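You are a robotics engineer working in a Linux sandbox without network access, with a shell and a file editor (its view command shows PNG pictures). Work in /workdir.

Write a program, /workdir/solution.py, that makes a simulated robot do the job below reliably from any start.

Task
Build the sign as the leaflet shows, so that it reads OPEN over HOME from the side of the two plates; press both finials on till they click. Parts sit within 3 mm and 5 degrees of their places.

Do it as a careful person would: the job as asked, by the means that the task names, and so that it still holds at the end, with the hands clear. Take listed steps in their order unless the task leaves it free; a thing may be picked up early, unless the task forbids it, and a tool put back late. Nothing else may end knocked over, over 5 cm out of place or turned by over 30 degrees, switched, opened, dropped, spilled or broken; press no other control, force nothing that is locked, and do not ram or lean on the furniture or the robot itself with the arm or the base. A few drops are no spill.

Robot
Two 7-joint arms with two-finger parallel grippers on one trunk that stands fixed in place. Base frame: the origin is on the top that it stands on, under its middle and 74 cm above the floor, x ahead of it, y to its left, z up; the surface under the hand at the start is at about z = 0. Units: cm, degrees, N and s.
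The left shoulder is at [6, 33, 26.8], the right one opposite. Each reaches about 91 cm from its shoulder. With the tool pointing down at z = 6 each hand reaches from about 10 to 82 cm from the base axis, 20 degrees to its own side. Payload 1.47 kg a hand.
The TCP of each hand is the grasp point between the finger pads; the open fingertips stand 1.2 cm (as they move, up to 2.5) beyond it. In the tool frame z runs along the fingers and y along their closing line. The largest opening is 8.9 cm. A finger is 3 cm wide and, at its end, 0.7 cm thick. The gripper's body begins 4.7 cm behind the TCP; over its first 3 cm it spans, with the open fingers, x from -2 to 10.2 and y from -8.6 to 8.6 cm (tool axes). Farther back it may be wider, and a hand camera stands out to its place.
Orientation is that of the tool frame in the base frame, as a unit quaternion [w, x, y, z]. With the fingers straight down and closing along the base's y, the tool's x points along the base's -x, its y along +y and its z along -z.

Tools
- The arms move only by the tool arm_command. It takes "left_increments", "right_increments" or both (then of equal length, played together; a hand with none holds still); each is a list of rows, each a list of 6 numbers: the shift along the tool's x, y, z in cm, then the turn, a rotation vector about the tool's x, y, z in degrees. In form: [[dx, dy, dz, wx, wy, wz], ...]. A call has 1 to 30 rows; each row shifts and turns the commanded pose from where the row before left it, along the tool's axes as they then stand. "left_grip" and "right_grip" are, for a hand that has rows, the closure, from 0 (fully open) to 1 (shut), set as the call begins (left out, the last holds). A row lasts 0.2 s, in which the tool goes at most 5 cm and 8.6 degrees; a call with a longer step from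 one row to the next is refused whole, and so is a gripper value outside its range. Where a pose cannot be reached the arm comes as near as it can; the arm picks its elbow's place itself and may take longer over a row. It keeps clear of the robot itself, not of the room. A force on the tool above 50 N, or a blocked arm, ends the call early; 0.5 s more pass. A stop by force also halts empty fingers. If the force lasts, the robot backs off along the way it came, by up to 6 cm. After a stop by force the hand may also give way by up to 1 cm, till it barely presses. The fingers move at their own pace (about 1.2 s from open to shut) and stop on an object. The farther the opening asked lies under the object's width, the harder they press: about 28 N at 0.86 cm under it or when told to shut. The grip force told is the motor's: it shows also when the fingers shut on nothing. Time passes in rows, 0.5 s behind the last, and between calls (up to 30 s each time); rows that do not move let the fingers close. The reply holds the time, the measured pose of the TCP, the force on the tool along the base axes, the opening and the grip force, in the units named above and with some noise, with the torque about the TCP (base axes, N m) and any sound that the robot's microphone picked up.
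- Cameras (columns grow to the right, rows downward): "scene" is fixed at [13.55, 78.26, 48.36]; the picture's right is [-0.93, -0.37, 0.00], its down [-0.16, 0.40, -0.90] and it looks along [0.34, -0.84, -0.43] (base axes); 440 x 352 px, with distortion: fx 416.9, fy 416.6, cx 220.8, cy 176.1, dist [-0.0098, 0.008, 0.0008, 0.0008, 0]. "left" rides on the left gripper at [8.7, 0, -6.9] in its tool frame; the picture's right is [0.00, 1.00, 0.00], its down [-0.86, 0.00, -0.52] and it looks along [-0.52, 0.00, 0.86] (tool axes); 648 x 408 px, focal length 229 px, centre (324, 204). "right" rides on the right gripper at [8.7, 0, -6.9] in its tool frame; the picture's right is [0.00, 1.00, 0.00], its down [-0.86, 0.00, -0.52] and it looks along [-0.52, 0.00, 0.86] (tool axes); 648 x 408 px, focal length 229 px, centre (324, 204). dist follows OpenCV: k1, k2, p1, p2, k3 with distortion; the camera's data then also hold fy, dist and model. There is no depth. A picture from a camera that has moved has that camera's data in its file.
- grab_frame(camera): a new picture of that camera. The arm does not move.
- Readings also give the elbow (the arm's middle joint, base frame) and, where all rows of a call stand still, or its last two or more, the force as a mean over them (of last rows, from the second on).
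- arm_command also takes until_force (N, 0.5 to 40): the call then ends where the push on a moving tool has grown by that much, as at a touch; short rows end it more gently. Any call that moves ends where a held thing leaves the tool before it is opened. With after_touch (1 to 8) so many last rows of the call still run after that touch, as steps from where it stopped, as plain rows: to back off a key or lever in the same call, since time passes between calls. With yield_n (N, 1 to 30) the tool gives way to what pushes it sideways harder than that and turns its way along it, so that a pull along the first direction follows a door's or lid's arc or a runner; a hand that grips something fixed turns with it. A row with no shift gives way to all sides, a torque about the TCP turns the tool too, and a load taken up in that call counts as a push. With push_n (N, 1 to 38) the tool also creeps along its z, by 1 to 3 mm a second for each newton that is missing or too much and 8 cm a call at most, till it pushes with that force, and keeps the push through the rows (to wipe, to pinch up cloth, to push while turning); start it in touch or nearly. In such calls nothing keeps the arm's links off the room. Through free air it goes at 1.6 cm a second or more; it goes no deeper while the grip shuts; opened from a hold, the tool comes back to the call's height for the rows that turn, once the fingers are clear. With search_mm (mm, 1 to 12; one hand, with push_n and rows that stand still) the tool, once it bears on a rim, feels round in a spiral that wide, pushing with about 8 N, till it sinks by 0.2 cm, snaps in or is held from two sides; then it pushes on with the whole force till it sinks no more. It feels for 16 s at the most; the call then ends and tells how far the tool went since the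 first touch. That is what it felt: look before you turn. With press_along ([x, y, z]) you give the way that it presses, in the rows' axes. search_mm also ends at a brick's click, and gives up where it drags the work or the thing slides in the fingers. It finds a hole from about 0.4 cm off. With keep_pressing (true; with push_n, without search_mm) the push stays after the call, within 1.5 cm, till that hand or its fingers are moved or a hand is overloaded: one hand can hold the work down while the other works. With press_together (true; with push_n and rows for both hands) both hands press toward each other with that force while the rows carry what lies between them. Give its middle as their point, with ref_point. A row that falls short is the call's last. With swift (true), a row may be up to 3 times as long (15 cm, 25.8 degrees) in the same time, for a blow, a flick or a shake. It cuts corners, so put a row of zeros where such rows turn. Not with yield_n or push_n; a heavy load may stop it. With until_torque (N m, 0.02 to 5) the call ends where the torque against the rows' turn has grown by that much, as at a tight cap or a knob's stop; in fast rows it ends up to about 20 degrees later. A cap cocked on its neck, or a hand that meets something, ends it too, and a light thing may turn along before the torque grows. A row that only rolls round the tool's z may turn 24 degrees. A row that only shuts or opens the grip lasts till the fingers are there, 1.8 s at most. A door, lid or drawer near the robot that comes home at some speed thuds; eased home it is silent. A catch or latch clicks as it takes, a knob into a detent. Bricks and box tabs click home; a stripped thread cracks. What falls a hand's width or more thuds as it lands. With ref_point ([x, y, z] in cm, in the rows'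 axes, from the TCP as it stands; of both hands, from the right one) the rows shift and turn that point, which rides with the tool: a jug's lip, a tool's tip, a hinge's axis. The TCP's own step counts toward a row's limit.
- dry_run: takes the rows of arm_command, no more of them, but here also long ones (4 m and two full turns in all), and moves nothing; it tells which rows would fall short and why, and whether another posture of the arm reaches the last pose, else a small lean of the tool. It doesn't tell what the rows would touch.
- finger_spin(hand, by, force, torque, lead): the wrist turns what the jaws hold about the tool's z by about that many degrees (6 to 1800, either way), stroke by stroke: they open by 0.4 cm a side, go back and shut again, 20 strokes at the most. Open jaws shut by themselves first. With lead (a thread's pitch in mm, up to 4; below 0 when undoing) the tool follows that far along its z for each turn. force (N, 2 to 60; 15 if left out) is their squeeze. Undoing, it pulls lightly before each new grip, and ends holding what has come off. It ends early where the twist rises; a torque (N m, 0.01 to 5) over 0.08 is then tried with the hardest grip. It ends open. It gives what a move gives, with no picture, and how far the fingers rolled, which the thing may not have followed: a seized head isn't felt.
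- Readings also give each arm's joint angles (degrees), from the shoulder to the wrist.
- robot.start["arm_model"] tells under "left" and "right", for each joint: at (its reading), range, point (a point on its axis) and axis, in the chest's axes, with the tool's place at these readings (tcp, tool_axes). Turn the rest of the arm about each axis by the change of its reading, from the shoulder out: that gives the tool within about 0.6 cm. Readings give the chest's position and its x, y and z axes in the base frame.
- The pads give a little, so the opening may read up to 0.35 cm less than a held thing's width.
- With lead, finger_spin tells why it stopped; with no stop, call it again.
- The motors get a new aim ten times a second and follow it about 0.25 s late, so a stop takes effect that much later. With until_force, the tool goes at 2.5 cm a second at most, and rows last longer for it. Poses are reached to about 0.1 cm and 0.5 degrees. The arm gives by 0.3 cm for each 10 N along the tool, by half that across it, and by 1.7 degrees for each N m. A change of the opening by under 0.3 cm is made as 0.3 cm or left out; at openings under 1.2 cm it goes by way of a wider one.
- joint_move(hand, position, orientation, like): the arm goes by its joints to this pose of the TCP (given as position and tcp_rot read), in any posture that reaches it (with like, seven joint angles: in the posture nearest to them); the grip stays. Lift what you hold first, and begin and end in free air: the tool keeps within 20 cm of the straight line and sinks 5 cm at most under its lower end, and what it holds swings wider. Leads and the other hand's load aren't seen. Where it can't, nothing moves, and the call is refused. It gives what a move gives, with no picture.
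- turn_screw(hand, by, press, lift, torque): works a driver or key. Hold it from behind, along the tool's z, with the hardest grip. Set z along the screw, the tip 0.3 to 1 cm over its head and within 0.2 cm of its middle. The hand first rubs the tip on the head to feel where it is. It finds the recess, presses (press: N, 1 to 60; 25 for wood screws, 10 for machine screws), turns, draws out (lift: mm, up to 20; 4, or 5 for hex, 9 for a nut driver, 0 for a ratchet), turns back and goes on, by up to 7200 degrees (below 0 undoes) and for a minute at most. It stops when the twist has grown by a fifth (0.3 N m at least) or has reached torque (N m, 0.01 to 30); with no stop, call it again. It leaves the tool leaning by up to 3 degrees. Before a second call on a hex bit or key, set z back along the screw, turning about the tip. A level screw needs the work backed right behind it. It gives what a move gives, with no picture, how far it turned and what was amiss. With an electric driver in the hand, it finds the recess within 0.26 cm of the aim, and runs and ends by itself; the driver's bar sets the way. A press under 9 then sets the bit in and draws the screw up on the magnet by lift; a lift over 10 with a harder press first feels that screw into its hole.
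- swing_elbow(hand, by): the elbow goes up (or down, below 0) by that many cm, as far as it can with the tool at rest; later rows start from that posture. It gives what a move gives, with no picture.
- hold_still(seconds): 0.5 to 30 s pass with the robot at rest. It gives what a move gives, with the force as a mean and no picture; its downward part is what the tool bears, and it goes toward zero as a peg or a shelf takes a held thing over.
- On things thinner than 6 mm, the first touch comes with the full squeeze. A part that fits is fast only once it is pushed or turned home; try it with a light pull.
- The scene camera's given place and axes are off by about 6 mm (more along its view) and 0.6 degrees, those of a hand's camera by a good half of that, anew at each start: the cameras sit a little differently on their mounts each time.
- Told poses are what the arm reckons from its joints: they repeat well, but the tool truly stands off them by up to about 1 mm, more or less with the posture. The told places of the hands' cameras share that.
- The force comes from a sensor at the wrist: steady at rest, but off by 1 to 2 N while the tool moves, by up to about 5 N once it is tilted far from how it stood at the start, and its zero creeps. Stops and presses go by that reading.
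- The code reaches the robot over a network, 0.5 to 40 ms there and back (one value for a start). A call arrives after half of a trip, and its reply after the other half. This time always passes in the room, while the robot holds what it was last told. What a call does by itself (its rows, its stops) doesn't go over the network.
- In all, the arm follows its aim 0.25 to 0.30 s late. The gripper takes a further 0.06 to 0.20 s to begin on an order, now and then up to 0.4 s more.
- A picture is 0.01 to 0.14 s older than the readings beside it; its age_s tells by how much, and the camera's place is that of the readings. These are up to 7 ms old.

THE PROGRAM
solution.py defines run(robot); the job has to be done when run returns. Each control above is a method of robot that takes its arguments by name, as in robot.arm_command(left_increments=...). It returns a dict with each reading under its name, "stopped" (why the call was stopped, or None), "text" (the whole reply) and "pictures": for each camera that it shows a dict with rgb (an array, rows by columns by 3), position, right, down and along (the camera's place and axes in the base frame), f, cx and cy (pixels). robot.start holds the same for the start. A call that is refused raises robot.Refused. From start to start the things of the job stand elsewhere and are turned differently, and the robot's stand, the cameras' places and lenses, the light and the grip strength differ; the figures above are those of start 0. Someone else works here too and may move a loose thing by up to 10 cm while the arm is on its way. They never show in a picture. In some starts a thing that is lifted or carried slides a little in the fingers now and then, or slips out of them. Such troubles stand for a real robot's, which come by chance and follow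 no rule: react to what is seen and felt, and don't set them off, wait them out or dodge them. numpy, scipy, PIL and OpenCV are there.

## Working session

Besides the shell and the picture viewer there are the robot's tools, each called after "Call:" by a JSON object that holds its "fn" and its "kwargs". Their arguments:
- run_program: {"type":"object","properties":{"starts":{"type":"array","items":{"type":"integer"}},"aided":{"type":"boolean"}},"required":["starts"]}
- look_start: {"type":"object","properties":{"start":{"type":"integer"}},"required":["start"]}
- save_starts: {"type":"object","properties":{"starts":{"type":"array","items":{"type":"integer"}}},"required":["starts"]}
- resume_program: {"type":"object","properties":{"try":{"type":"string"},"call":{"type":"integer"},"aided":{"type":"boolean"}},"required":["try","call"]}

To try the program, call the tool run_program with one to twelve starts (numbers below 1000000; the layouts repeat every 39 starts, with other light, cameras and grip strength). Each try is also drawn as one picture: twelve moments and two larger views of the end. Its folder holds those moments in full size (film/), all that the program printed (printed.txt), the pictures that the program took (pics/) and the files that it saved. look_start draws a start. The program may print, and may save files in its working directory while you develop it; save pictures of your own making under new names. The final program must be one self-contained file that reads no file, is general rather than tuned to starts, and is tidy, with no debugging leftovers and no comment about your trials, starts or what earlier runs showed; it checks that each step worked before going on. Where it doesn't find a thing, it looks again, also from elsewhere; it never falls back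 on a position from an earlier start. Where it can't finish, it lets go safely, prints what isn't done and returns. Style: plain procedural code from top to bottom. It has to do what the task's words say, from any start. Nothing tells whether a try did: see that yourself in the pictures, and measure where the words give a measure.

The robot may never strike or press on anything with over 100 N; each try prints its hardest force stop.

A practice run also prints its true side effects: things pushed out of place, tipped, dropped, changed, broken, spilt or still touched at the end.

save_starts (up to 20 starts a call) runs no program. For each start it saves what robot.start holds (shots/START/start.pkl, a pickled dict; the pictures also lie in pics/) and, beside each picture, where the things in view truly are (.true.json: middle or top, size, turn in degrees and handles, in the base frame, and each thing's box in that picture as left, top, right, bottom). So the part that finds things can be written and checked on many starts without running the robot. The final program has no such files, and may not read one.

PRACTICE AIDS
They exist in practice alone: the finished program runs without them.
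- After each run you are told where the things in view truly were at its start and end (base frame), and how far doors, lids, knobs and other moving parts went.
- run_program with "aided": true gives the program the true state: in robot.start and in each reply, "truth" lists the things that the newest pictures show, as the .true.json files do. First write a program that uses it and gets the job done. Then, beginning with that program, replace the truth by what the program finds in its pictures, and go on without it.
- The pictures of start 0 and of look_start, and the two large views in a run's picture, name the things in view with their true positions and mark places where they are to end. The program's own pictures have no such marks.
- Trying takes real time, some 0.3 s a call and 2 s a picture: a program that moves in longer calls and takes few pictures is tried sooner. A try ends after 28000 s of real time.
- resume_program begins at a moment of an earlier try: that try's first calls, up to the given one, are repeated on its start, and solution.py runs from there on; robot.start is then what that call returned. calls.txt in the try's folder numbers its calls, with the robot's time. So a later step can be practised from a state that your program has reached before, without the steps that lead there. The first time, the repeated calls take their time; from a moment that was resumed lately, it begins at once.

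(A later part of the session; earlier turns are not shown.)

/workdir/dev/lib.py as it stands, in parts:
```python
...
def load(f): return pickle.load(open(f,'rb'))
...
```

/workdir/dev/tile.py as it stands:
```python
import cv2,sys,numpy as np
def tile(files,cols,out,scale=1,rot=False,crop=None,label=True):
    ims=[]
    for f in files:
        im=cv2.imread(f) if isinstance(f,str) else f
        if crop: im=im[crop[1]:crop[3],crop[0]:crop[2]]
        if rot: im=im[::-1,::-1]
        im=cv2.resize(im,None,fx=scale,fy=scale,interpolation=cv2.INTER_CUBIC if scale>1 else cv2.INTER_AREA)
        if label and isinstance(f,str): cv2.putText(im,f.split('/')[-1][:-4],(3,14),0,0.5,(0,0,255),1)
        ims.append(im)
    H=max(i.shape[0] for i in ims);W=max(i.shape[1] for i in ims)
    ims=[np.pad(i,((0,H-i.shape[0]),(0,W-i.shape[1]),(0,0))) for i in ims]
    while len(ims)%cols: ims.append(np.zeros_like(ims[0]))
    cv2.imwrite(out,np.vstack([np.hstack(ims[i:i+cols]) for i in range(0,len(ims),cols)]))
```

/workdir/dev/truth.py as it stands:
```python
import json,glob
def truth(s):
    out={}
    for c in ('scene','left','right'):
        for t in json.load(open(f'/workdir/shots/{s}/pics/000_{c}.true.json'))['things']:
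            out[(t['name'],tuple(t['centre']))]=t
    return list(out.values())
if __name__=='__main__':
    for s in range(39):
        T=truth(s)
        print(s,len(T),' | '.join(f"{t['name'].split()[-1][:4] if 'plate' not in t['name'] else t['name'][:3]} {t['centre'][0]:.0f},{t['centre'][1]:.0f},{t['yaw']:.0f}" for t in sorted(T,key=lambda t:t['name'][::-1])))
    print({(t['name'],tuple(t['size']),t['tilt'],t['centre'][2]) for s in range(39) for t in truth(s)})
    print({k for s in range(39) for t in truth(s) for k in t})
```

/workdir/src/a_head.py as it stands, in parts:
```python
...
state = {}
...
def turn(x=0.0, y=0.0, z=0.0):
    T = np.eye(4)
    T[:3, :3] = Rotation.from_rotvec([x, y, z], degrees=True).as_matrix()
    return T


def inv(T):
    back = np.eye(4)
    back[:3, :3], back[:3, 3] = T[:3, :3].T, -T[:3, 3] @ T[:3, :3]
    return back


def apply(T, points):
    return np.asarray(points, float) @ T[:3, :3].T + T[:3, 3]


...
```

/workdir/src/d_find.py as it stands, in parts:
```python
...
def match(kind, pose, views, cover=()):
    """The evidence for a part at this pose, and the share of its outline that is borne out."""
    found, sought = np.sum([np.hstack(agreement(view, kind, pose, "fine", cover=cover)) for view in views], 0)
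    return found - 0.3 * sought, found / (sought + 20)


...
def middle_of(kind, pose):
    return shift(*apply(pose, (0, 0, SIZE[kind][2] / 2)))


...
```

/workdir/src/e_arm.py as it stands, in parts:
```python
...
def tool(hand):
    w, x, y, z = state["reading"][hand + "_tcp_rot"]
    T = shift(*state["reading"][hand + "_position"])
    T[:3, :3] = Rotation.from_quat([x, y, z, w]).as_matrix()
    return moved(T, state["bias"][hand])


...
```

```bash
cd /workdir; cat src/i_job.py dev/hooks.py; cat lg.sh ev.sh mkx.sh; cat dev/t28.py dev/rp.py dev/ed.py
```

```text
# ---------------------------------------------------------------- handling parts

def holding():
    load = state["load"]
    return abs(gap_of(load["hand"]) - load["width"]) < 0.6 and state["reading"][load["hand"] + "_grasp_force"] > 5


def take(part, plan):
    """Grips a part and lifts it; tells whether it is in the hand."""
    hand, spot = plan["hand"], middle_of(part["kind"], part["pose"])[:3, 3]
    if not go_to(hand, plan["posture"], plan["width"] + JAW_PLAY):
        return False
    for share in (0.45, 0, None):
        view = look(hand)
        gone = [each for each in loose() if (not still_there(each, view) if each is part else vanished(each, view))]
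        if share is not None and not gone:
            goal = moved(part["pose"] @ plan["grip"], share * plan["out"])
            gone = [] if glide(hand, goal, 1.2, **({} if share else {"until_force": 6})) else [part]
        if gone:
            withdraw(hand)
            find_again(gone, spot, False)
            return False
    play(hand, [[0.0] * 6], 0)
    state["load"] = {"part": part, "kind": part["kind"], "hand": hand, "width": plan["width"], "origin": part["pose"],
                     "pose": inv(moved(part["pose"] @ plan["grip"], UP * (tool(hand) - goal)[2, 3])) @ part["pose"]}
    part["pose"] = None
    if holding() and glide(hand, moved(tool(hand), plan["out"]), 1.5) and holding():
        see_held(look(hand))
        return True
    give_up_load()
    return False


def bring(goals, rise):
    """Carries the held part to above one of the goal poses; gives the index of that pose, or None."""
    load = state["load"]
    for _ in range(2):
        (index,), (posture,), (cost,) = put_options(load["hand"], load["part"], inv(load["pose"])[None],
                                                    np.array([load["width"]]), goals, rise)
        if holding() and np.isfinite(cost) and travel(load["hand"], posture) and holding():
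            return index
    return None


def open_hand(pose):
    """Releases the held part, which is then at this pose."""
    load, state["load"] = state["load"], None
    set_gap(load["hand"], load["width"] + RELEASE_PLAY)
    load["part"]["pose"] = pose


def put_down(places):
    """Sets the held part down at one of these places; tells whether it did."""
    load = state["load"]
    hand, index = load["hand"], bring(places, 4)
    if index is None:
        return False
    see_held(look(hand))
    goal = places[index] @ inv(load["pose"])
    glide(hand, moved(goal, 0.7 * UP), 1.2)
    glide(hand, moved(goal, -0.4 * UP), 0.2, until_force=3)
    if not holding():
        return False
    open_hand(places[index])
    withdraw(hand)
    return True


def give_up_load():
    """Frees the hand: it sets its part down in the open, or where it was, or just below. A part
    that has left the hand in another way is looked for."""
    load = state["load"]
    hand = load["hand"]
    if holding() and put_down(np.r_[open_places(load["part"]), load["origin"][None]]):
        return
    if holding():
        glide(hand, moved(tool(hand), -tool(hand)[2, 3] * UP), 0.5, until_force=3)
    spot = tool(hand)[:3, 3]
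    open_hand(None)
    withdraw(hand)
    find_again([load["part"]], spot, True)


def move_over(part, places):
    """Takes a part to one of these places on the table; tells whether there was a way to try."""
    plan = plan_carry(part, places, 4)
    if plan and take(part, plan) and not put_down(places):
        give_up_load()
    return plan is not None


def clear_round(part):
    """Moves the nearest loose neighbour of a part away; tells whether there was a way to try."""
    points = apply(part["pose"], part_points(part["kind"]))
    gaps = [(distances(points, part_obstacles(each["kind"], each["pose"])).min(), each)
            for each in loose() if each is not part]
    return any(move_over(each, open_places(each)) for gap, each in sorted(gaps, key=lambda pair: pair[0]) if gap < 8)


# ---------------------------------------------------------------- seating parts

def aim(base, entry):
    """The tool pose that brings the held part to entry on its base, as a new picture shows them."""
    load = state["load"]
    view = look(load["hand"])
    if not holding():
        return None
    see_held(view)
    shown = see_base(base, view, part_obstacles(load["kind"], view["tool"] @ load["pose"]))
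    return None if shown is None else shown @ entry @ inv(load["pose"])


def above(hand, goal):
    return tool(hand)[2, 3] - goal[2, 3]


def feel_in(step, entry):
    """Lowers the held part into its seat; tells whether it got there, or None if the seat doesn't show."""
    hand, depth = state["load"]["hand"], step["depth"]
    for height in (1.3, 0.4, 0.12):
        goal = aim(step["base"], entry)
        if goal is None:
            return None
        glide(hand, moved(goal, (depth + height) * UP), 0.5)
    glide(hand, moved(goal, -0.4 * UP), 0.2, until_force=5)
    if holding() and above(hand, goal) > step["leeway"]:
        play(hand, [[0.0] * 6] * 2, push_n=8, search_mm=3, press_along=(-tool(hand)[2, :3]).tolist())
    return holding() and above(hand, goal) < step["leeway"]


def tip_upright(hand, part, plinth):
    """Pushes a plate that leans in its slot upright with the front finger, so that it drops in. The
    hand leans further as it does so, which keeps it off the rail."""
    tips = shift(*apply(tool(hand), (0, 0, fingertip(gap_of(hand)))))
    axes = tips @ turn(z=heading(plinth[:3, 0]))
    front = apply(inv(plinth), tips[:3, 3])[1] - gap_of(hand) / 2 * np.cos(np.radians(PLATE_LEAN + 7))
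    glide(hand, axes @ shift(0, PLATE_Y - 0.9 - front, -0.1) @ turn(x=7) @ inv(axes) @ tool(hand), 0.15, until_force=4)


def press(part, force):
    """Presses on the top of a part with the shut fingers."""
    top = np.array([0, 0, SIZE[part["kind"]][2]])
    ways_down = np.array([turn(z=yaw) @ turn(y=lean) @ DOWN @ shift(z=-fingertip(0))
                          for yaw in range(0, 360, 30) for lean in (0, 15)])
    poses, options = shift(*apply(part["pose"], top)) @ ways_down, []
    for hand in HANDS:
        q, cost = approaches(hand, poses, np.tile(UP * 4, (len(poses), 1)), np.zeros(len(poses)),
                             obstacles_for(hand, part, alone=True))
        cost += 10 * lean_cost(poses) + 0.4 * parked(hand)
        options.append((cost.min(), hand, q[cost.argmin()], ways_down[cost.argmin()]))
    cost, hand, posture, way = min(options, key=lambda option: option[0])
    if np.isfinite(cost) and go_to(hand, posture, 0):
        see_base(part["base"], look(hand), [])
        goal = shift(*apply(part["pose"], top)) @ way
        glide(hand, moved(goal, 1.7 * UP), 1.0)
        glide(hand, moved(goal, -1.5 * UP), 0.15, until_force=force)
        glide(hand, moved(goal, 5 * UP), 1.0)


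def insert(step):
    """Puts the held part into its seat and lets go; gives that seat, or None if it is still in the hand."""
    load, base = state["load"], step["base"]
    hand, kind = load["hand"], load["kind"]
    for _ in range(3):
        index = bring(step_goals(step), step["depth"] + 2.5)
        if index is None:
            return None
        entry, seat = (turned_alike(kind, step[name])[index] for name in ("entry", "seat"))
        entered = feel_in(step, entry)
        if entered:
            if kind == "finial":
                glide(hand, moved(tool(hand), -0.7 * UP), 0.1, until_force=22)
            open_hand(base["pose"] @ seat)
            if kind in PLATE_X:
                tip_upright(hand, load["part"], base["pose"])
            withdraw(hand)
            return seat
        if not holding():
            return None
        glide(hand, moved(tool(hand), UP * (10 if entered is None else 2.5)), 1.0)
        if entered is None and not find_sign([look(hand)]):
            return None
    return None


def confirm(part, base, seat, hand):
    """Looks at a part that was just put in, if need be from other sides. Notes it as seated if it
    is, and else finds out where it is."""
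    kind, views = part["kind"], [look(hand)]
    for azimuth in (60, 120, None):
        if views and sits(part, base, seat, views[-1]):
            part.update(base=base, seat=seat, pose=base["pose"] @ seat)
            state["seated"].append(part)
            return True
        if azimuth:
            views += visit([viewpoint(middle_of(kind, part["pose"])[:3, 3], heading(base["pose"][:3, 0]) + azimuth,
                                      12, 15, (0, -25, 25))])
    cover = cover_for(part)
    poses = [refine(kind, moved(part["pose"], height * UP), views, ANYHOW, reaches=(8, 6, 4, 3, 2, 2), cover=cover)
             for height in (0, 0.8, 1.6)]
    part["pose"] = max(poses, key=lambda pose: match(kind, pose, views, cover))
    if match(kind, part["pose"], views, cover)[1] < LEAST_MATCH[COLOUR[kind]]:
        find_again([part], part["pose"][:3, 3], True)
    return False


# ---------------------------------------------------------------- the job

PLATE_LEAN = 20


def leaflet_steps():
    """For each step: the part, the base that takes it and its seat there; the pose in which it is
    let go, how deep it has gone in by then and how far above that it may stop."""
    plinth, rail = state["parts"][:2]
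    row = shift(0, ROW_Y, SIZE["plinth"][2] - SLOT_DEPTH)
    top = shift(z=SIZE["rail"][2])
    pin = SIZE["post"][2] - SHOULDER
    steps = [(kind, plinth, row @ shift(x), SLOT_DEPTH) for kind, x in zip("HOME", LETTER_X)]
    steps += [("post", plinth, row @ shift(x), SLOT_DEPTH) for x in POST_X]
    steps += [("rail", plinth, row @ shift(z=SHOULDER), pin)]
    steps += [("finial", rail, top @ shift(x), pin - top[2, 3]) for x in POST_X]
    steps += [(kind, rail, top @ shift(x, 0, -SLOT_DEPTH), SLOT_DEPTH) for kind, x in zip("OPEN", LETTER_X)]
    steps = [{"kind": kind, "base": base, "seat": seat, "entry": seat, "depth": depth,
              "leeway": 0.5 if kind == "finial" else 0.3} for kind, base, seat, depth in steps]
    return steps + [{"kind": kind, "base": plinth, "seat": shift(x, PLATE_Y, row[2, 3]), "depth": 0.5, "leeway": 0.1,
                     "entry": shift(x, PLATE_Y + 0.25, 2.77) @ turn(x=PLATE_LEAN)} for kind, x in PLATE_X.items()]


def step_goals(step):
    return turned_alike(step["kind"], step["base"]["pose"] @ step["entry"])


def attempt(step):
    """Makes one move towards a step of the leaflet: gives the part if that seated it, False if
    there is more to try, and None if nothing can be done."""
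    kind, goals, rise = step["kind"], step_goals(step), step["depth"] + 2.5
    if not any(part["kind"] == kind for part in loose()):
        return False if lost() and look_all_over([], True) else None
    shut_in = shut_in_by(kind, step["base"]["pose"] @ step["seat"])
    parts = [part for part in shut_in if part["kind"] == kind] or [part for part in loose() if part["kind"] == kind]
    plan, part = min(((plan_carry(part, goals, rise), part) for part in parts),
                     key=lambda pair: pair[0]["cost"] if pair[0] else np.inf)
    if any(move_over(each, open_places(each)) or clear_round(each) for each in shut_in if each is not part):
        return False
    if (plan is None or plan["cost"] > HARD_CARRY and not part.get("stopped_over")):
        part["stopped_over"] = True
        if move_over(part, stopovers(part, goals, rise)):
            return False
    if plan is None:
        return False if clear_round(part) else None
    if not take(part, plan):
        return False
    seat = insert(step)
    if seat is None:
        give_up_load()
        return False
    return confirm(part, step["base"], seat, plan["hand"]) and part


def build(step):
    """Does one step of the leaflet; tells whether it is done."""
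    clicks = state["clicks"]
    for _ in range(10):
        part = attempt(step)
        if part is not False:
            break
    if part and step["kind"] == "finial":
        for force in (30, 40):
            if state["clicks"] == clicks:
                press(part, force)
        return state["clicks"] > clicks
    return bool(part)


def run(robot):
    kinds = ["plinth", "rail", "day", "time", "post", "post", "finial", "finial", *"HOMEOPEN"]
    state.update(robot=robot, reading=robot.start, arm_model=robot.start["arm_model"],
                 chest=np.array(robot.start["chest position"]), leaflet=None, sides=(-44, 46), calibrated=False,
                 parts=[{"kind": kind, "pose": None} for kind in kinds], seated=[], load=None, missed=[], clicks=0,
                 dice=np.random.default_rng(0), aimed=dict.fromkeys(HANDS, np.eye(4)),
                 camera_error=dict.fromkeys(HANDS, np.eye(4)), bias=dict.fromkeys(HANDS, np.zeros(3)))
    steps = leaflet_steps()
    if find_plinth():
        look_all_over([], False)
        while steps and build(steps[0]):
            steps.pop(0)
        for hand in sorted(HANDS, key=parked):
            park(hand)
    print("Not done: " + ", ".join(step["kind"] for step in steps) if steps else "The sign is built.")


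# ================================================================ DEV HOOKS
import pickle, time, os, traceback
np.set_printoptions(legacy="1.25", precision=2, suppress=True, linewidth=220)
_log = open("log.txt", "w")
_n = [0]; _calls = []
def L(*a):
    print(_n[0], f"t{state['reading']['clock']:.0f} c{time.process_time():.0f}", *a, file=_log, flush=True)
def _f(T): return f"{T[:3,3]}{rotvec(T).round(1)}"
class _R:
    def __init__(s, r): s._r = r; s.start = r.start; s.Refused = r.Refused
    def __getattr__(s, k):
        f = getattr(s._r, k)
        def g(**a):
            try: r = f(**a)
            except s.Refused as e:
                _n[0] += 1; L("REFUSED", k, e); raise
            _n[0] += 1
            if k != "dry_run": _calls.append((k, a, {x: y for x, y in r.items() if x not in ("pictures", "text", "truth")}, {c: {x: y for x, y in p.items() if x != "rgb"} for c, p in r.get("pictures", {}).items()}))
            if k == "dry_run": return r
            if "truth" in r: state["truth"] = r["truth"]
            if k != "grab_frame":
                h = a.get("hand") or ("left" if "left_increments" in a else "right")
                extra = [x for x in r["text"].split("\n") if any(w in x.lower() for w in ("sound", "click", "thud", "felt", "search", "slid", "heard"))]
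                keys = {x: y for x, y in r.items() if x not in s.start and x not in ("pictures", "text", "truth", "stopped") and "mean force" not in x and "joints allow" not in x}
                if r["stopped"] or extra or keys or "until_force" in a or "push_n" in a:
                    L("   ", k, h[0], {x: y for x, y in a.items() if "incr" not in x and x not in ("position", "orientation", "like", "hand")}, "stop:", r["stopped"] and r["stopped"][11:90], r[h + "_position"], "F", r[h + "_contact_force"], "gap", r[h + "_finger_gap"], extra, keys)
                open("texts.txt", "a").write(f"#{_n[0]} {k}\n{r['text']}\n")
            return r
        return g
def _wrap(name, show):
    f = globals()[name]
    def g(*a, **k):
        r = f(*a, **k)
        try:
            m = show(r, *a, **k)
            if m is not None: L(name, m)
        except Exception: L(name, "LOGERR", traceback.format_exc()[-300:])
        return r
    globals()[name] = g
def _snap(name):
    pickle.dump({k: v for k, v in state.items() if k not in ("robot", "truth")} | {"reading": {k: v for k, v in state["reading"].items() if k not in ("pictures", "truth")}}, open(name, "wb"))
os.makedirs("snap", exist_ok=True)
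def _near(p):
    T = state.get("truth")
    if not T: return ""
    t = min(T, key=lambda t: length(np.array(t["centre"]) - p))
    return f"truth {t['name'][-8:]} d{np.array(t['centre']) - p} yaw {t['yaw']} tilt {t['tilt']}"
_wrap("look", lambda r, hand: _snap(f"snap/look{_n[0]:04d}.pkl"))
_wrap("find_plinth", lambda r: (r, state["parts"][0]["pose"] is not None and _f(state["parts"][0]["pose"])))
_wrap("calibrate", lambda r, v, p: " ".join(_f(state["camera_error"][h]) for h in HANDS))
_wrap("locate", lambda r, parts, views, rests: f"{len(views)}v " + " ".join(p["kind"] + (" MISSING" if p["pose"] is None else f"{p['pose'][:3,3].round(1)}{p['dbg'][0]:.2f}/{p['dbg'][1]:.0f}") for p in parts))
_wrap("plan_carry", lambda r, part, goals, rise: part["kind"] + (" none" if r is None else f" {r['hand']} cost {r['cost']:.1f} grip {_f(r['grip'])} out {r['out']}"))
_wrap("stopovers", lambda r, *a: len(r))
_wrap("travel", lambda r, hand, q: None if r else f"FAILED {hand} {joints(hand)} -> {q}")
_wrap("still_there", lambda r, part, view: f"{r} {part['kind']} {refit(part, view)[1] * LEAST_MATCH[COLOUR[part['kind']]]:.2f} {part['pose'][:3,3]} " + _near(middle_of(part["kind"], part["pose"])[:3, 3]))
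_wrap("vanished", lambda r, part, view: None if not r else f"{part['kind']} {refit(part, view)[1]:.2f} {part['pose'][:3,3]} " + _near(middle_of(part["kind"], part["pose"])[:3, 3]))
_see_held = see_held
def see_held(view):
    ld = state["load"]; old = ld["pose"]; _see_held(view); r = ld["pose"]
    L("see_held", f"{match(ld['kind'], view['tool'] @ r, [view], cover_for(None))[1]:.2f} moved {(r[:3,3] - old[:3,3])}{rotvec(r @ inv(old)).round(1)} " + ("" if near(r, old, 0.25, 2.5) else "SLID ") + _near(middle_of(ld['kind'], view['tool'] @ r)[:3, 3]))
_wrap("see_sign", lambda r, view, cover: f"{state['dbg'][0] / state['dbg'][1]:.2f} of {state['dbg'][1]:.0f} " + ("NONE" if r is None else _f(inv(state["parts"][0]["pose"]) @ r @ state["parts"][0]["pose"])))
_wrap("sits", lambda r, part, base, seat, view: f"{r} {part['kind']} " + (f"{state['dbg'][0]:.2f} {_f(state['dbg'][1])} " if np.ndim(state['dbg'][1]) else "") + _near(middle_of(part["kind"], base["pose"] @ seat)[:3, 3]))
_wrap("aim", lambda r, base, entry: None if r is None else f"miss {tool(state['load']['hand'])[:3,3] - r[:3,3]} {rotvec(tool(state['load']['hand']) @ inv(r))}")
_wrap("above", lambda r, hand, goal: f"{tool(hand)[:3,3] - goal[:3,3]}")
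for _name in ("take", "move_over", "clear_round", "confirm", "press"): _wrap(_name, lambda r, part, *a: f"{part['kind']} {r}")
for _name in ("put_down", "feel_in", "give_up_load", "find_sign"): _wrap(_name, lambda r, *a: f"{r}")
_wrap("shut_in_by", lambda r, *a: [p["kind"] for p in r] or None)
_wrap("holding", lambda r: None if r else f"LOST {state['load']['kind']} gap {gap_of(state['load']['hand'])} at {tool(state['load']['hand'])[:3,3]}")
_wrap("find_again", lambda r, parts, near, fallen: f"{[p['kind'] for p in parts]} {r} near {near} fallen {fallen}")
_build = build
_step = [0]
def build(step):
    _step[0] += 1
    if _step[0] < FIRST: return True
    if _step[0] > LAST: return False
    _snap(f"snap/step{_step[0]:02d}.pkl"); L("=== STEP", _step[0], step["kind"])
    return _build(step)
_run = run
FIRST, LAST, RESUME, FIX = 1, 99, None, False
def run(robot):
    global find_plinth, look_all_over
    if RESUME:
        keep = find_plinth, look_all_over
        def find_plinth():
            global find_plinth, look_all_over
            if _n[0] == 0:
                old = pickle.loads(RESUME); _n[0] = RESUME_CALL
                state.update({k: v for k, v in old.items() if k != "reading"})
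            def look_all_over(*a):
                global look_all_over
                look_all_over = keep[1]; return True
            return True
    if RESUME:
        global leaflet_steps
        _steps = leaflet_steps
        def leaflet_steps():
            find_plinth(); return _steps()
    try: _run(_R(robot))
    except Exception: print(traceback.format_exc()[-900:])
    L("END"); _snap("snap/end.pkl"); pickle.dump(_calls, open("calls.pkl", "wb"))
#!/bin/bash
sed "s/ c[0-9]* / /; s/truth.* d\[/d[/; s/the force on the tool changed by as much as was asked[^[]*/touch /; s/'press_along': [^]]*\]//; s/  */ /g; s/\[\] {}//; s/row [0-9]* ([a-z]* hand)://" /workdir/runs/$1/log.txt | grep -v "until_force': 6} stop: None" | cut -c1-${2:-200}
#!/bin/bash
# unusual events of runs
for d in "$@"; do echo "--- $d $(tail -1 runs/$d/printed.txt | cut -c1-60)"; ./lg.sh $d ${W:-170} | grep -E "LOST|SLID|vanished|still_there False|REFUSED|FAILED|sits False|search_mm|MISSING|NONE|shut_in|move_over|clear_round|thud|feel_in (False|None)|press|find_sign|passed its limit|blocked|LOGERR|give_up" | grep -v -E "${X:-zzzz}" | sed "s/arm_command . {'push_n': 8, 'search_mm': 3, } stop: */SEARCH /; s/ gap [0-9.]* *$//; s/{'stopped.*//" | uniq -f2; done
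#!/bin/bash
# usage: mkx.sh run snapfile call experiment.py
cd /workdir; cat src/*.py dev/hooks.py $4 > solution.py
python3 -c "print('RESUME_CALL, RESUME =',$3,',',repr(open('runs/$1/snap/$2.pkl','rb').read()))" >> solution.py
cat >> solution.py <<'X'
def run(robot):
    state.update(pickle.loads(RESUME)); state.update(robot=_R(robot), reading=robot.start); _n[0] = RESUME_CALL
    try: experiment()
    except Exception: print(traceback.format_exc()[-900:])
    L("END"); _snap("snap/end.pkl"); pickle.dump(_calls, open("calls.pkl", "wb"))
X
python3 -m py_compile solution.py
from rp import *
R=sys.argv[1]; ims=[]
for n in map(int,sys.argv[2:]):
    v=replay(R,n); items=[(p['kind'],p['pose']) for p in state['parts'] if p['pose'] is not None]
    if state.get('load'): items.append((state['load']['kind'],v['tool']@state['load']['pose']))
    im=draw(v,items,2 if len(sys.argv)<5 else 1).copy(); cv2.putText(im,str(n),(5,20),0,.6,(0,0,255),2); ims.append(im)
tile(ims,1 if len(ims)<3 else 2,'/workdir/view/m.png')
from tp import *
def replay(run,n):
    """state and view at look n of a run"""
    d=f'/workdir/runs/{run}'; state.update(load(f'{d}/snap/look{n:04d}.pkl'))
    f=sorted(glob.glob(f'{d}/pics/*.json'),key=lambda f:int(f.split('/')[-1].split('_')[0]))[-len(looks(run)):][looks(run).index(n)]; hand=f.split('_')[-1][:-5]; p=json.load(open(f)); p['rgb']=cv2.imread(f[:-4]+'png')[:,:,::-1].copy()
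    return make_view(hand,p,gap_of(hand))
def looks(run): return sorted(int(f[-8:-4]) for f in glob.glob(f'/workdir/runs/{run}/snap/look*.pkl'))
def sub(f,a,b):
    f='/workdir/'+f; s=open(f).read(); assert s.count(a)==1,(f,a,s.count(a)); open(f,'w').write(s.replace(a,b))
def func(f,name,new):
    """replace a top-level function"""
    import re
    f='/workdir/'+f; s=open(f).read(); m=re.search(r'^def '+name+r'\(.*?(?=^\S|\Z)',s,re.S|re.M); assert m,name
    old=m.group(0); tail=old[len(old.rstrip('\n')):]
    open(f,'w').write(s[:m.start()]+(new.strip('\n')+tail if new else '')+s[m.end():])
```

```bash
cd /workdir; export OMP_NUM_THREADS=1 OPENBLAS_NUM_THREADS=1; ls runs/019_start49/snap | tr '\n' ' '; ./lg.sh 019_start49 200 | sed -n '/STEP 2/,/STEP 5/p' | grep -E "STEP|see_held|aim|search|above|sits" | head -60
```

```text
end.pkl look0003.pkl look0005.pkl look0007.pkl look0009.pkl look0011.pkl look0015.pkl look0017.pkl look0019.pkl look0021.pkl look0023.pkl look0025.pkl look0027.pkl look0032.pkl look0035.pkl look0037.pkl look0039.pkl look0042.pkl look0044.pkl look0046.pkl look0048.pkl look0054.pkl look0057.pkl look0059.pkl look0061.pkl look0064.pkl look0067.pkl look0069.pkl look0071.pkl look0077.pkl look0080.pkl look0082.pkl look0084.pkl look0087.pkl look0090.pkl look0092.pkl look0094.pkl look0100.pkl look0105.pkl look0107.pkl look0109.pkl look0112.pkl look0116.pkl look0118.pkl look0120.pkl look0126.pkl look0128.pkl look0130.pkl look0136.pkl look0138.pkl look0140.pkl look0148.pkl look0155.pkl look0157.pkl look0159.pkl look0162.pkl look0165.pkl look0167.pkl look0169.pkl look0175.pkl look0182.pkl look0184.pkl look0186.pkl look0190.pkl look0192.pkl look0194.pkl look0196.pkl look0199.pkl look0201.pkl look0203.pkl look0207.pkl look0209.pkl look0211.pkl look0213.pkl look0216.pkl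 look0218.pkl look0220.pkl look0224.pkl look0226.pkl look0228.pkl look0230.pkl look0234.pkl look0236.pkl look0238.pkl look0242.pkl look0244.pkl look0246.pkl look0248.pkl look0251.pkl look0253.pkl look0255.pkl look0259.pkl look0261.pkl look0263.pkl look0265.pkl look0268.pkl look0270.pkl look0272.pkl look0276.pkl look0278.pkl look0280.pkl look0282.pkl look0286.pkl look0288.pkl look0290.pkl look0294.pkl look0296.pkl look0298.pkl look0300.pkl look0303.pkl look0305.pkl look0307.pkl look0311.pkl look0313.pkl look0315.pkl look0317.pkl look0320.pkl look0322.pkl look0324.pkl look0328.pkl look0330.pkl look0332.pkl look0334.pkl look0337.pkl look0339.pkl look0341.pkl look0345.pkl look0347.pkl look0349.pkl look0351.pkl step01.pkl step02.pkl step03.pkl step04.pkl step05.pkl 54 t122 === STEP 2 O
64 t139 see_held 0.53 moved [-0.23 -0. 0.03][ 0. -0.9 -0. ] d[-0.12 0.11 0.02] yaw -80.0 tilt 0
67 t143 see_held 0.55 moved [-0. 0. 0.02][-0. -0.2 0. ] d[-0.1 0.11 -0.04] yaw -86.0 tilt 1
67 t143 aim miss [0.1 0.07 4.1 ] [-0.11 0.13 0.31]
69 t145 see_held 0.65 moved [0.13 0.01 0.36][-0. 3.9 0. ] SLID d[-0.09 0.16 0.33] yaw -86.0 tilt 1
69 t145 aim miss [ 0. -0.29 2.53] [3.81 0.41 0.28]
71 t146 see_held 0.62 moved [ 0.02 -0. -0.01][ 0. 0. -0.] d[-0.12 0.15 0.27] yaw -86.0 tilt 3
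71 t146 aim miss [0.01 0.01 1.97] [ 0.14 -0.04 0.01]
73 t149 above [0.03 0.02 1.02]
74 t149 arm_command l {'push_n': 8, 'search_mm': 3, } stop: None [40.72, -7.35, 7.64] F [-10.6, 0.5, 9.7] gap 1.39 [] {'the left tool went since the first touch': [0.12, -0.15, -0.19]}
74 t167 above [ 0.12 -0.14 -0.43]
77 t170 sits True O 0.69 [-0.01 -0. 0.01][ 0.2 -0.1 -0.7] d[-0.02 0.12 -0.05] yaw -86.0 tilt 0
77 t170 === STEP 3 M
87 t182 see_held 0.77 moved [-0.02 0. -0.01][-0. -0.5 0. ] d[-0.05 0.14 0.03] yaw 62.0 tilt 0
90 t186 see_held 0.69 moved [0.14 0.01 0.07][-0. 0.4 0. ] d[-0.02 0.05 -0.14] yaw -86.0 tilt 2
90 t186 aim miss [ 0.06 -0.24 4.03] [-0.55 0.08 -0.04]
92 t188 see_held 0.64 moved [-0. -0. 0.02][0. 0.1 0. ] d[-0.09 0.13 -0.09] yaw -86.0 tilt 2
92 t188 aim miss [ 0.03 -0.01 2.84] [-0.21 -0.09 -0.06]
94 t189 see_held 0.70 moved [-0. -0. 0.02][0. 0.1 0. ] d[-0.11 0.09 -0.11] yaw -86.0 tilt 2
94 t189 aim miss [0.03 0.05 2. ] [-0.3 -0.1 -0.1]
96 t191 above [-0.01 0.06 1.5 ]
97 t191 arm_command l {'push_n': 8, 'search_mm': 3, } stop: None [41.04, -13.77, 7.84] F [3.3, 2.9, 6.5] gap 1.39 [] {'the left tool went since the first touch': [-0.09, -0.07, -0.11]}
97 t209 above [-0.05 -0.08 0.06]
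100 t212 sits True M 0.70 [0.01 0.01 0.11][0.2 0.9 0.6] d[-0.07 -0.03 -0.05] yaw -86.0 tilt 0
100 t212 === STEP 4 E
112 t231 see_held 0.57 moved [-0.01 -0.01 -0.02][ 0. -0.4 -0. ] d[-0.07 0.1 -0.01] yaw 124.0 tilt 0
116 t238 see_held 0.56 moved [0.03 0.01 0.95][-0. 14.8 0. ] SLID d[-0. -0.79 0.46] yaw -86.0 tilt 1
116 t238 aim miss [-0.06 1.8 3.44] [-14.89 -0.94 0.15]
118 t240 see_held 0.57 moved [-0.01 0. 0. ][-0. -0.1 -0. ] d[-0.04 -0.8 0.21] yaw -86.0 tilt 16
118 t240 aim miss [ 0.02 -0. 3.04] [ 0.26 -0.1 0.26]
120 t242 see_held 0.53 moved [-0. 0. 0.01][-0. -0. 0.] d[-0.02 -0.81 0.25] yaw -86.0 tilt 16
120 t242 aim miss [-0. 0.02 2.02] [ 0.26 -0.09 0.2 ]
122 t245 above [-0.02 0.09 0.63]
123 t245 arm_command l {'push_n': 8, 'search_mm': 3, } stop: None [41.67, -21.47, 8.88] F [1.6, -2.2, 7.5] gap 1.45 [] {'the left tool went since the first touch': [0.02, 0.11, -0.02]}
123 t262 above [-0. 0.24 0.57]
126 t265 see_held 0.53 moved [-0.04 -0. -0.01][ 0. -0.3 -0. ] d[-0.01 -0.83 0.31] yaw -86.0 tilt 17
126 t265 aim miss [ 0.09 -0.06 4.14] [0.25 0.25 0.03]
128 t266 see_held 0.57 moved [-0.03 0. -0.01][ 0. -0.3 -0. ] d[ 0.02 -0.92 0.31] yaw -86.0 tilt 17
128 t266 aim miss [-0.06 0.02 2.74] [ 0.34 -0.25 0.03]
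130 t268 see_held 0.54 moved [-0.02 0. -0.01][-0. -0.3 0. ] d[-0.01 -0.88 0.29] yaw -86.0 tilt 16
130 t268 aim miss [-0.01 0.01 1.98] [0.09 0.12 0. ]
132 t271 above [-0.04 0.16 0.63]
133 t271 arm_command l {'push_n': 8, 'search_mm': 3, } stop:  it sank and bears again, or is held from two sides; the comm [41.49, -21.44, 8.88] F [-0.2, 0.6, 0.0] gap 1.39 [] {'the left tool went sin
133 t279 above [-0.17 0.21 0.63]
136 t281 see_held 0.52 moved [-0.13 -0.01 0.02][ 0.1 -1.3 -0. ] d[-0.04 -0.88 0.29] yaw -86.0 tilt 17
136 t281 aim miss [ 0.11 -0.09 4.03] [1.37 0.03 0.24]
138 t283 see_held 0.57 moved [-0.03 -0. 0.01][ 0. -0.4 -0. ] d[-0.04 -0.88 0.3 ] yaw -86.0 tilt 16
138 t283 aim miss [ 0.01 -0.01 2.86] [ 0.45 -0.07 0.18]
140 t284 see_held 0.61 moved [ 0.63 0.01 -0.38][-0. 3.5 0. ] SLID d[-0.03 -0.38 0.08] yaw -86.0 tilt 16
140 t284 aim miss [ 0.02 -0.3 2.37] [-3.47 0.04 -0.3 ]
142 t288 above [-0. -0.01 0.79]
143 t288 arm_command l {'push_n': 8, 'search_mm': 3, } stop: None [41.83, -21.77, 8.44] F [-2.9, -2.5, 6.1] gap 1.39 [] {'left hand out of reach, approached as far as the arm can': 'row 2 (row 2: the 
143 t305 above [ 0.17 -0.44 0.41]
148 t313 see_held 0.62 moved [-0.73 0. 0.12][-0. -0.3 0. ] SLID d[1.06 0.01 0.11] yaw 0.0 tilt 23
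162 t334 see_held 0.71 moved [-0.03 0. 0.01][-0. -0.5 0. ] d[-0.07 0.03 0.04] yaw -1.0 tilt 0
165 t339 see_held 0.68 moved [-0.02 0.01 -0.01][-0. -0.4 0. ] d[-0.05 0. -0.04] yaw -86.0 tilt 1
165 t339 aim miss [ 0.04 -0.14 4.21] [ 0.45 0.06 -0.03]
167 t341 see_held 0.67 moved [-0.01 0.01 -0.01][-0. -0.3 0. ] d[-0.07 0.03 -0.03] yaw -86.0 tilt 1
167 t341 aim miss [ 0.06 -0.07 2.9 ] [ 0.67 0.22 -0.08]
169 t342 see_held 0.69 moved [-0.01 0. -0.01][ 0. -0.2 0. ] d[-0.06 0.03 0.01] yaw -86.0 tilt 1
```

```bash
cd /workdir/dev; export OMP_NUM_THREADS=1 OPENBLAS_NUM_THREADS=1; cat tp.py lib.py | head -80; python3 t28.py 019_start49 64 69 112 116 118 120
```

```text
from lib import *
from truth import truth
from sv import views_of
def lying(c,yaw,back,tilt=90):
    return shift(*c)@turn(z=yaw)@turn(y=-tilt)@shift(z=-back)@turn(z=180)
def pose_of(t,letter=None):
    n=t['name'];c=t['centre'];flat=shift(c[0],c[1],0)@turn(z=t['yaw'])
    if n=='sign plinth': return 'plinth',flat
    if n=='letter rail': return 'rail',flat
    if n=='day plate': return 'day',flat
    if n=='time plate': return 'time',flat
    if n=='sign post': return 'post',lying(c,t['yaw'],6.5)
    if n=='ball finial': return 'finial',lying([c[0],c[1],1.32],t['yaw'],1.7,85)
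    if n=='sign leaflet': return 'leaflet',flat@shift(y=-9.65)
    if n=='block letter': return letter,flat
def layout(s):
    s%=39
    lists=[json.load(open(f'/workdir/shots/{s}/pics/000_{c}.true.json'))['things'] for c in ('scene','left','right')]
    lists+=[load(f) for f in glob.glob(f'/workdir/runs/010_start{s}/truth*.pkl')]
    L=[[t for t in l if t['name']=='block letter'] for l in lists]
    best=max(L,key=len); seen={}
    for l in lists:
        for t in l: seen[(t['name'],tuple(t['centre']))]=t
    extra=[t for t in seen.values() if t['name']=='block letter' and t['centre'] not in [b['centre'] for b in best]]
    out=[pose_of(t) for t in seen.values() if t['name']!='block letter' and pose_of(t)]
    letters=best+extra; names='HOMEOPEN'
    if s==7: letters=best[:2]+extra+best[2:] if False else letters
    return out+[pose_of(t,k) for t,k in zip(letters,names)],len(best)
if __name__=='__main__':
    print([(s,len(layout(s)[0]),layout(s)[1]) for s in range(39) if layout(s)[1]!=8 or len(layout(s)[0])!=16])
import glob,pickle,sys,json,time
sys.path.insert(0,'/workdir/dev')
for f in sorted(glob.glob('/workdir/src/*.py')): exec(compile(open(f).read(),f,'exec'),globals())
from tile import tile
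np.set_printoptions(legacy="1.25",precision=3,suppress=True,linewidth=200)
def load(f): return pickle.load(open(f,'rb'))
def reset(): state['missed']=[]; state['dice']=np.random.default_rng(0); state['sides']=[-44,46]; state['bias']={h:np.zeros(3) for h in HANDS}; state['leaflet']=None; state['camera_error']={h:np.eye(4) for h in HANDS}
reset()
def pview(f,hand):
    p=load(f); return make_view(hand,p,p['read'][hand+'_finger_gap'] if 'read' in p else 8.88)
def draw(view,items,scale=2,crop=None,mask=False,half=60):
    im=cv2.resize(np.ascontiguousarray(view['rgb'][:,:,::-1]),None,fx=scale,fy=scale,interpolation=cv2.INTER_CUBIC)
    if mask: im[cv2.resize(view['free'],None,fx=scale,fy=scale,interpolation=0)==0,2]=120
    for kind,T in items:
        P,D=outline(kind,apply(inv(T),camera_of(view)[:3,3])); px,d=project(view,apply(T,P))
        for u in px[(d>3)&(abs(px).max(1)<2000)]: cv2.circle(im,tuple(np.int32(np.round((u+.5)*scale-.5))),0 if scale<3 else 1,(0,0,255) if kind!='day' else (0,255,255),-1)
    if crop is not None:
        c=np.int32(project(view,np.array(crop))[0]*scale); im=np.pad(im,((600,600),(600,600),(0,0))); c=np.clip(c,0,[648*scale,408*scale])+600; h=half*scale
        im=im[c[1]-h:c[1]+h,c[0]-h:c[0]+h]
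    return im
class Fake:
    class Refused(Exception): pass
    def __init__(s,n): s.start=load(f'/workdir/shots/{n}/start.pkl'); s.r=dict(s.start); s.n=0; s.t=0; s.r['truth']=[]
    def joint_move(s,hand,position,orientation,like):
        s.r=dict(s.r); s.t+=1+abs(np.array(like)-s.r[hand+'_joint angles']).max()/45; s.r[hand+'_joint angles']=like; s.r[hand+'_position']=position; s.r[hand+'_tcp_rot']=orientation; s.n+=1; return s.r
    def grab_frame(s,camera): return s.start
```

View /workdir/view/m.png

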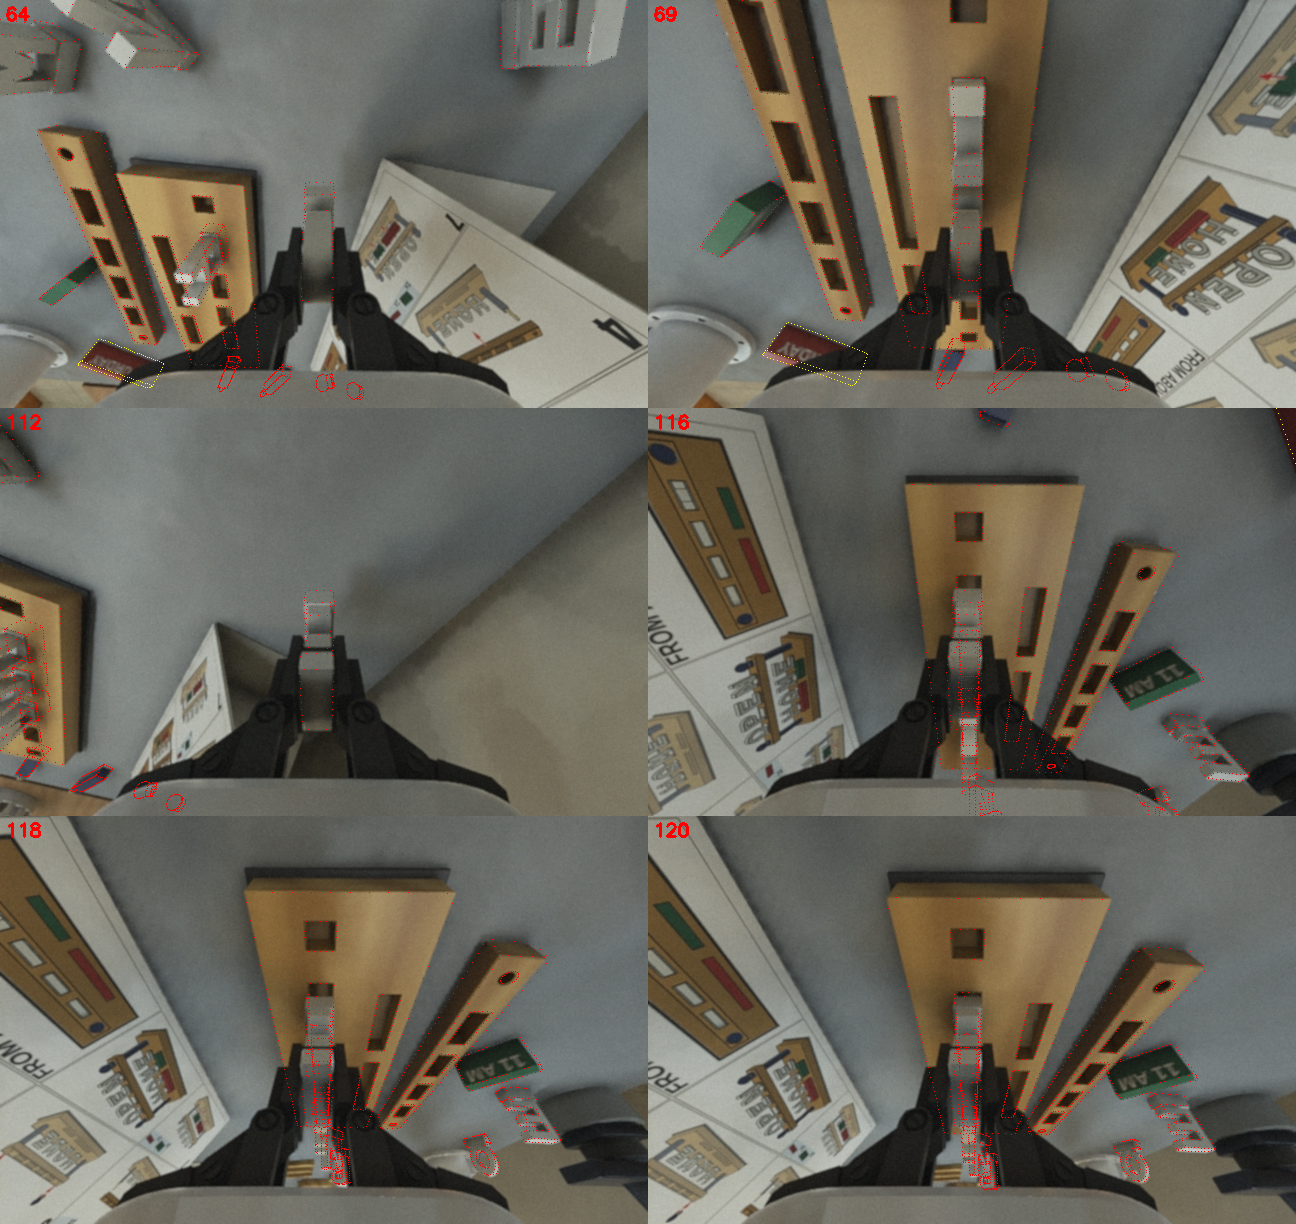

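```bash
cd /workdir; ls runs/019_start49/pics | head -8; ls runs/019_start49; ls runs | tr '\n' ' '; for r in runs/019_*; do ./lg.sh $(basename $r) 150 | grep -E "SLID" | sed "s/^/$(basename $r) /"; done
```

```text
000_left.json
000_left.png
000_right.json
000_right.png
000_scene.json
000_scene.png
004_left.json
004_left.png
calls.pkl
calls.txt
film
film.png
log.txt
pics
printed.txt
snap
solution.py
texts.txt
002_start1 004_start0 005_start7 006_start0 007_start0 008_start1 008_start22 008_start8 009_start8 010_start0 010_start19 010_start20 010_start21 010_start22 010_start23 010_start24 010_start29 010_start3 010_start30 010_start5 010_start7 011_start4 011_start8 012_start8 013_start4 014_start4 015_start4 016_start4 017_start4 018_start4 019_start41 019_start45 019_start48 019_start49 019_start50 019_start51 019_start52 019_start53 019_start45 42 t93 see_held 0.80 moved [0.33 0.01 0.03][-0.1 0.7 -0. ] SLID d[ 0.14 -0.12 0.11] yaw -94.0 tilt 0
019_start49 69 t145 see_held 0.65 moved [0.13 0.01 0.36][-0. 3.9 0. ] SLID d[-0.09 0.16 0.33] yaw -86.0 tilt 1
019_start49 116 t238 see_held 0.56 moved [0.03 0.01 0.95][-0. 14.8 0. ] SLID d[-0. -0.79 0.46] yaw -86.0 tilt 1
019_start49 140 t284 see_held 0.61 moved [ 0.63 0.01 -0.38][-0. 3.5 0. ] SLID d[-0.03 -0.38 0.08] yaw -86.0 tilt 16
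019_start49 148 t313 see_held 0.62 moved [-0.73 0. 0.12][-0. -0.3 0. ] SLID d[1.06 0.01 0.11] yaw 0.0 tilt 23
```

```bash
cd /workdir/dev; export OMP_NUM_THREADS=1 OPENBLAS_NUM_THREADS=1; cat > t31.py <<'E'
from rp import *
import re
for R in sys.argv[1:]:
    print('---',R); last=None; row=''
    for l in open(f'/workdir/runs/{R}/log.txt'):
        m=re.match(r'(\d+) .*see_held .*moved \[(.*?)\]\[(.*?)\].* d\[(.*?)\] yaw (\S+) tilt (\S+)',l)
        if not m: continue
        n=int(m[1]); state.update(load(f'/workdir/runs/{R}/snap/look{n:04d}.pkl')); ld=state['load']
        mv,rv,d=(np.array(m[i].split(),float) for i in (2,3,4))
        P=turn(*rv)@ld['pose']; P[:3,3]=ld['pose'][:3,3]+mv
        T=tool(ld['hand']); c=middle_of(ld['kind'],T@P)[:3,3]+d; ct=apply(inv(T),c)
        key=ld['origin'].tobytes()
        if key!=last: print(row); row=f"{ld['kind']}{ld['hand'][0]} {n} {ct.round(2)}:"; c0=ct; last=key
        else: row+=f" ({(ct-c0)[0]:.2f},{(ct-c0)[2]:.2f})"
    print(row)
E
python3 t31.py 019_start41 019_start45 019_start48 019_start49 019_start50 019_start51 019_start52 019_start53 | cut -c1-150
```

```text
--- 019_start41

Hl 42 [ 0.07 -0.04  2.72]: (-0.01,-0.04) (-0.05,-0.02) (-0.05,-0.02)
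Or 67 [ 0.1  -0.04  2.66]: (-0.31,0.05) (-0.25,0.00) (-0.20,0.09)
Ml 92 [-0.59 -0.04  3.07]: (-0.03,0.01) (-0.03,0.01) (-0.10,-0.09)
El 116 [0.07 0.03 2.8 ]: (0.03,0.05) (0.07,-0.04) (0.10,-0.01)
postl 140 [2.38 0.13 1.64]: (0.04,0.05) (-0.01,0.06) (-0.02,0.07)
--- 019_start45

Hr 38 [-0.14 -0.01  2.82]: (0.51,-0.09) (0.49,-0.02) (0.46,-0.08)
Ol 65 [ 0.15 -0.06  2.79]: (-0.05,0.05) (0.03,0.05) (0.01,0.04)
Mr 92 [-0.05 -0.09  2.71]: (0.12,0.06) (0.10,0.07) (0.11,-0.03)
El 119 [ 0.11 -0.08  2.79]: (0.14,-0.02) (0.10,0.03) (0.08,0.04)
--- 019_start48

Hl 42 [-0.17  0.02  2.77]: (0.23,-0.06) (0.26,-0.05) (0.26,-0.07)
Ol 63 [ 0.13 -0.1   2.66]: (0.04,-0.02) (-0.02,0.04) (-0.03,-0.02)
Ml 87 [0.01 0.1  2.71]: (0.12,0.09) (0.12,-0.02) (0.11,0.01)
El 110 [-0.01 -0.1   2.81]: (0.11,-0.03) (0.14,-0.05) (0.16,-0.11)
postr 136 [-1.18  0.13  1.88]: (-0.23,0.12) (-0.19,0.11) (-0.20,0.17)
postr 162 [-1.17  0.03  2.  ]: (-0.29,0.09) (-0.19,0.08) (-0.27,0.13)
railr 186 [0.14 0.04 1.78]: (-0.05,-0.05) (-0.07,-0.07) (-0.03,-0.09)
finialr 209 [-0.39 -0.1   2.04]: (-0.20,-0.07) (-0.19,-0.01) (-0.16,-0.05)
--- 019_start49

Hl 42 [0.05 0.06 2.78]: (-0.03,-0.01) (-0.13,-0.01) (-0.05,-0.07)
Ol 64 [-0.05 -0.1   2.81]: (-0.00,0.08) (-0.05,0.08) (-0.06,0.12)
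Ml 87 [ 0.11 -0.11  2.8 ]: (-0.04,0.24) (-0.14,0.22) (-0.11,0.25)
El 112 [ 0.14 -0.01  2.73]: (-0.18,0.60) (-0.26,0.65) (-0.26,0.62) (-0.27,0.54) (-0.20,0.51) (-0.23,0.53) (-0.28,0.53) (-0.28,0.55) (-0.29,0.54) (-0.3
El 162 [-0.07 -0.03  2.64]: (0.07,0.07) (0.05,0.05) (0.05,-0.00)
--- 019_start50

Hl 41 [ 1.17 -0.05  3.06]: (-0.09,-0.02) (-0.10,-0.04) (-0.02,0.01)
Ol 63 [-0.02  0.01  2.65]: (0.08,0.00) (0.04,-0.04) (0.04,-0.03)
Ml 88 [-0.1   0.06  2.7 ]: (0.09,0.04) (0.07,0.02) (0.15,0.00)
El 112 [ 0.02 -0.09  2.76]: (-0.08,-0.07) (-0.03,-0.04) (-0.09,-0.07)
--- 019_start51

Hl 40 [0.   0.09 2.71]:
--- 019_start52

Hl 43 [ 0.04 -0.09  2.77]: (0.00,0.00) (-0.01,-0.02) (-0.05,0.00)
Ol 65 [-0.08  0.06  2.73]: (0.13,-0.01) (0.14,0.03) (0.23,0.03)
Ml 88 [0.06 0.02 2.74]: (-0.08,-0.02) (-0.10,-0.03) (-0.11,-0.02)
El 111 [0.17 0.06 2.78]: (-0.16,-0.02) (-0.12,-0.01) (-0.15,0.03)
postr 138 [0.44 0.09 1.83]: (0.04,-0.02)
postr 157 [-1.07 -0.09  2.03]: (-0.19,-0.01) (-0.14,-0.04) (-0.17,-0.02)
postr 181 [-0.42 -0.06  1.83]: (-0.03,0.00)
postr 200 [-1.39 -0.09  1.63]: (-0.09,0.10) (-0.17,0.12) (-0.10,0.05)
--- 019_start53

Hl 42 [0.05 0.11 2.78]: (0.06,0.01) (0.07,-0.01) (0.04,-0.03)
Ol 64 [0.   0.13 2.78]: (0.06,-0.04) (-0.02,-0.06) (0.02,-0.02)
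Ml 87 [0.03 0.1  2.74]: (-0.07,0.03) (0.02,-0.07) (-0.04,-0.03)
El 110 [0.19 0.06 2.69]: (-0.07,0.01) (-0.07,0.02) (-0.07,0.09)
```

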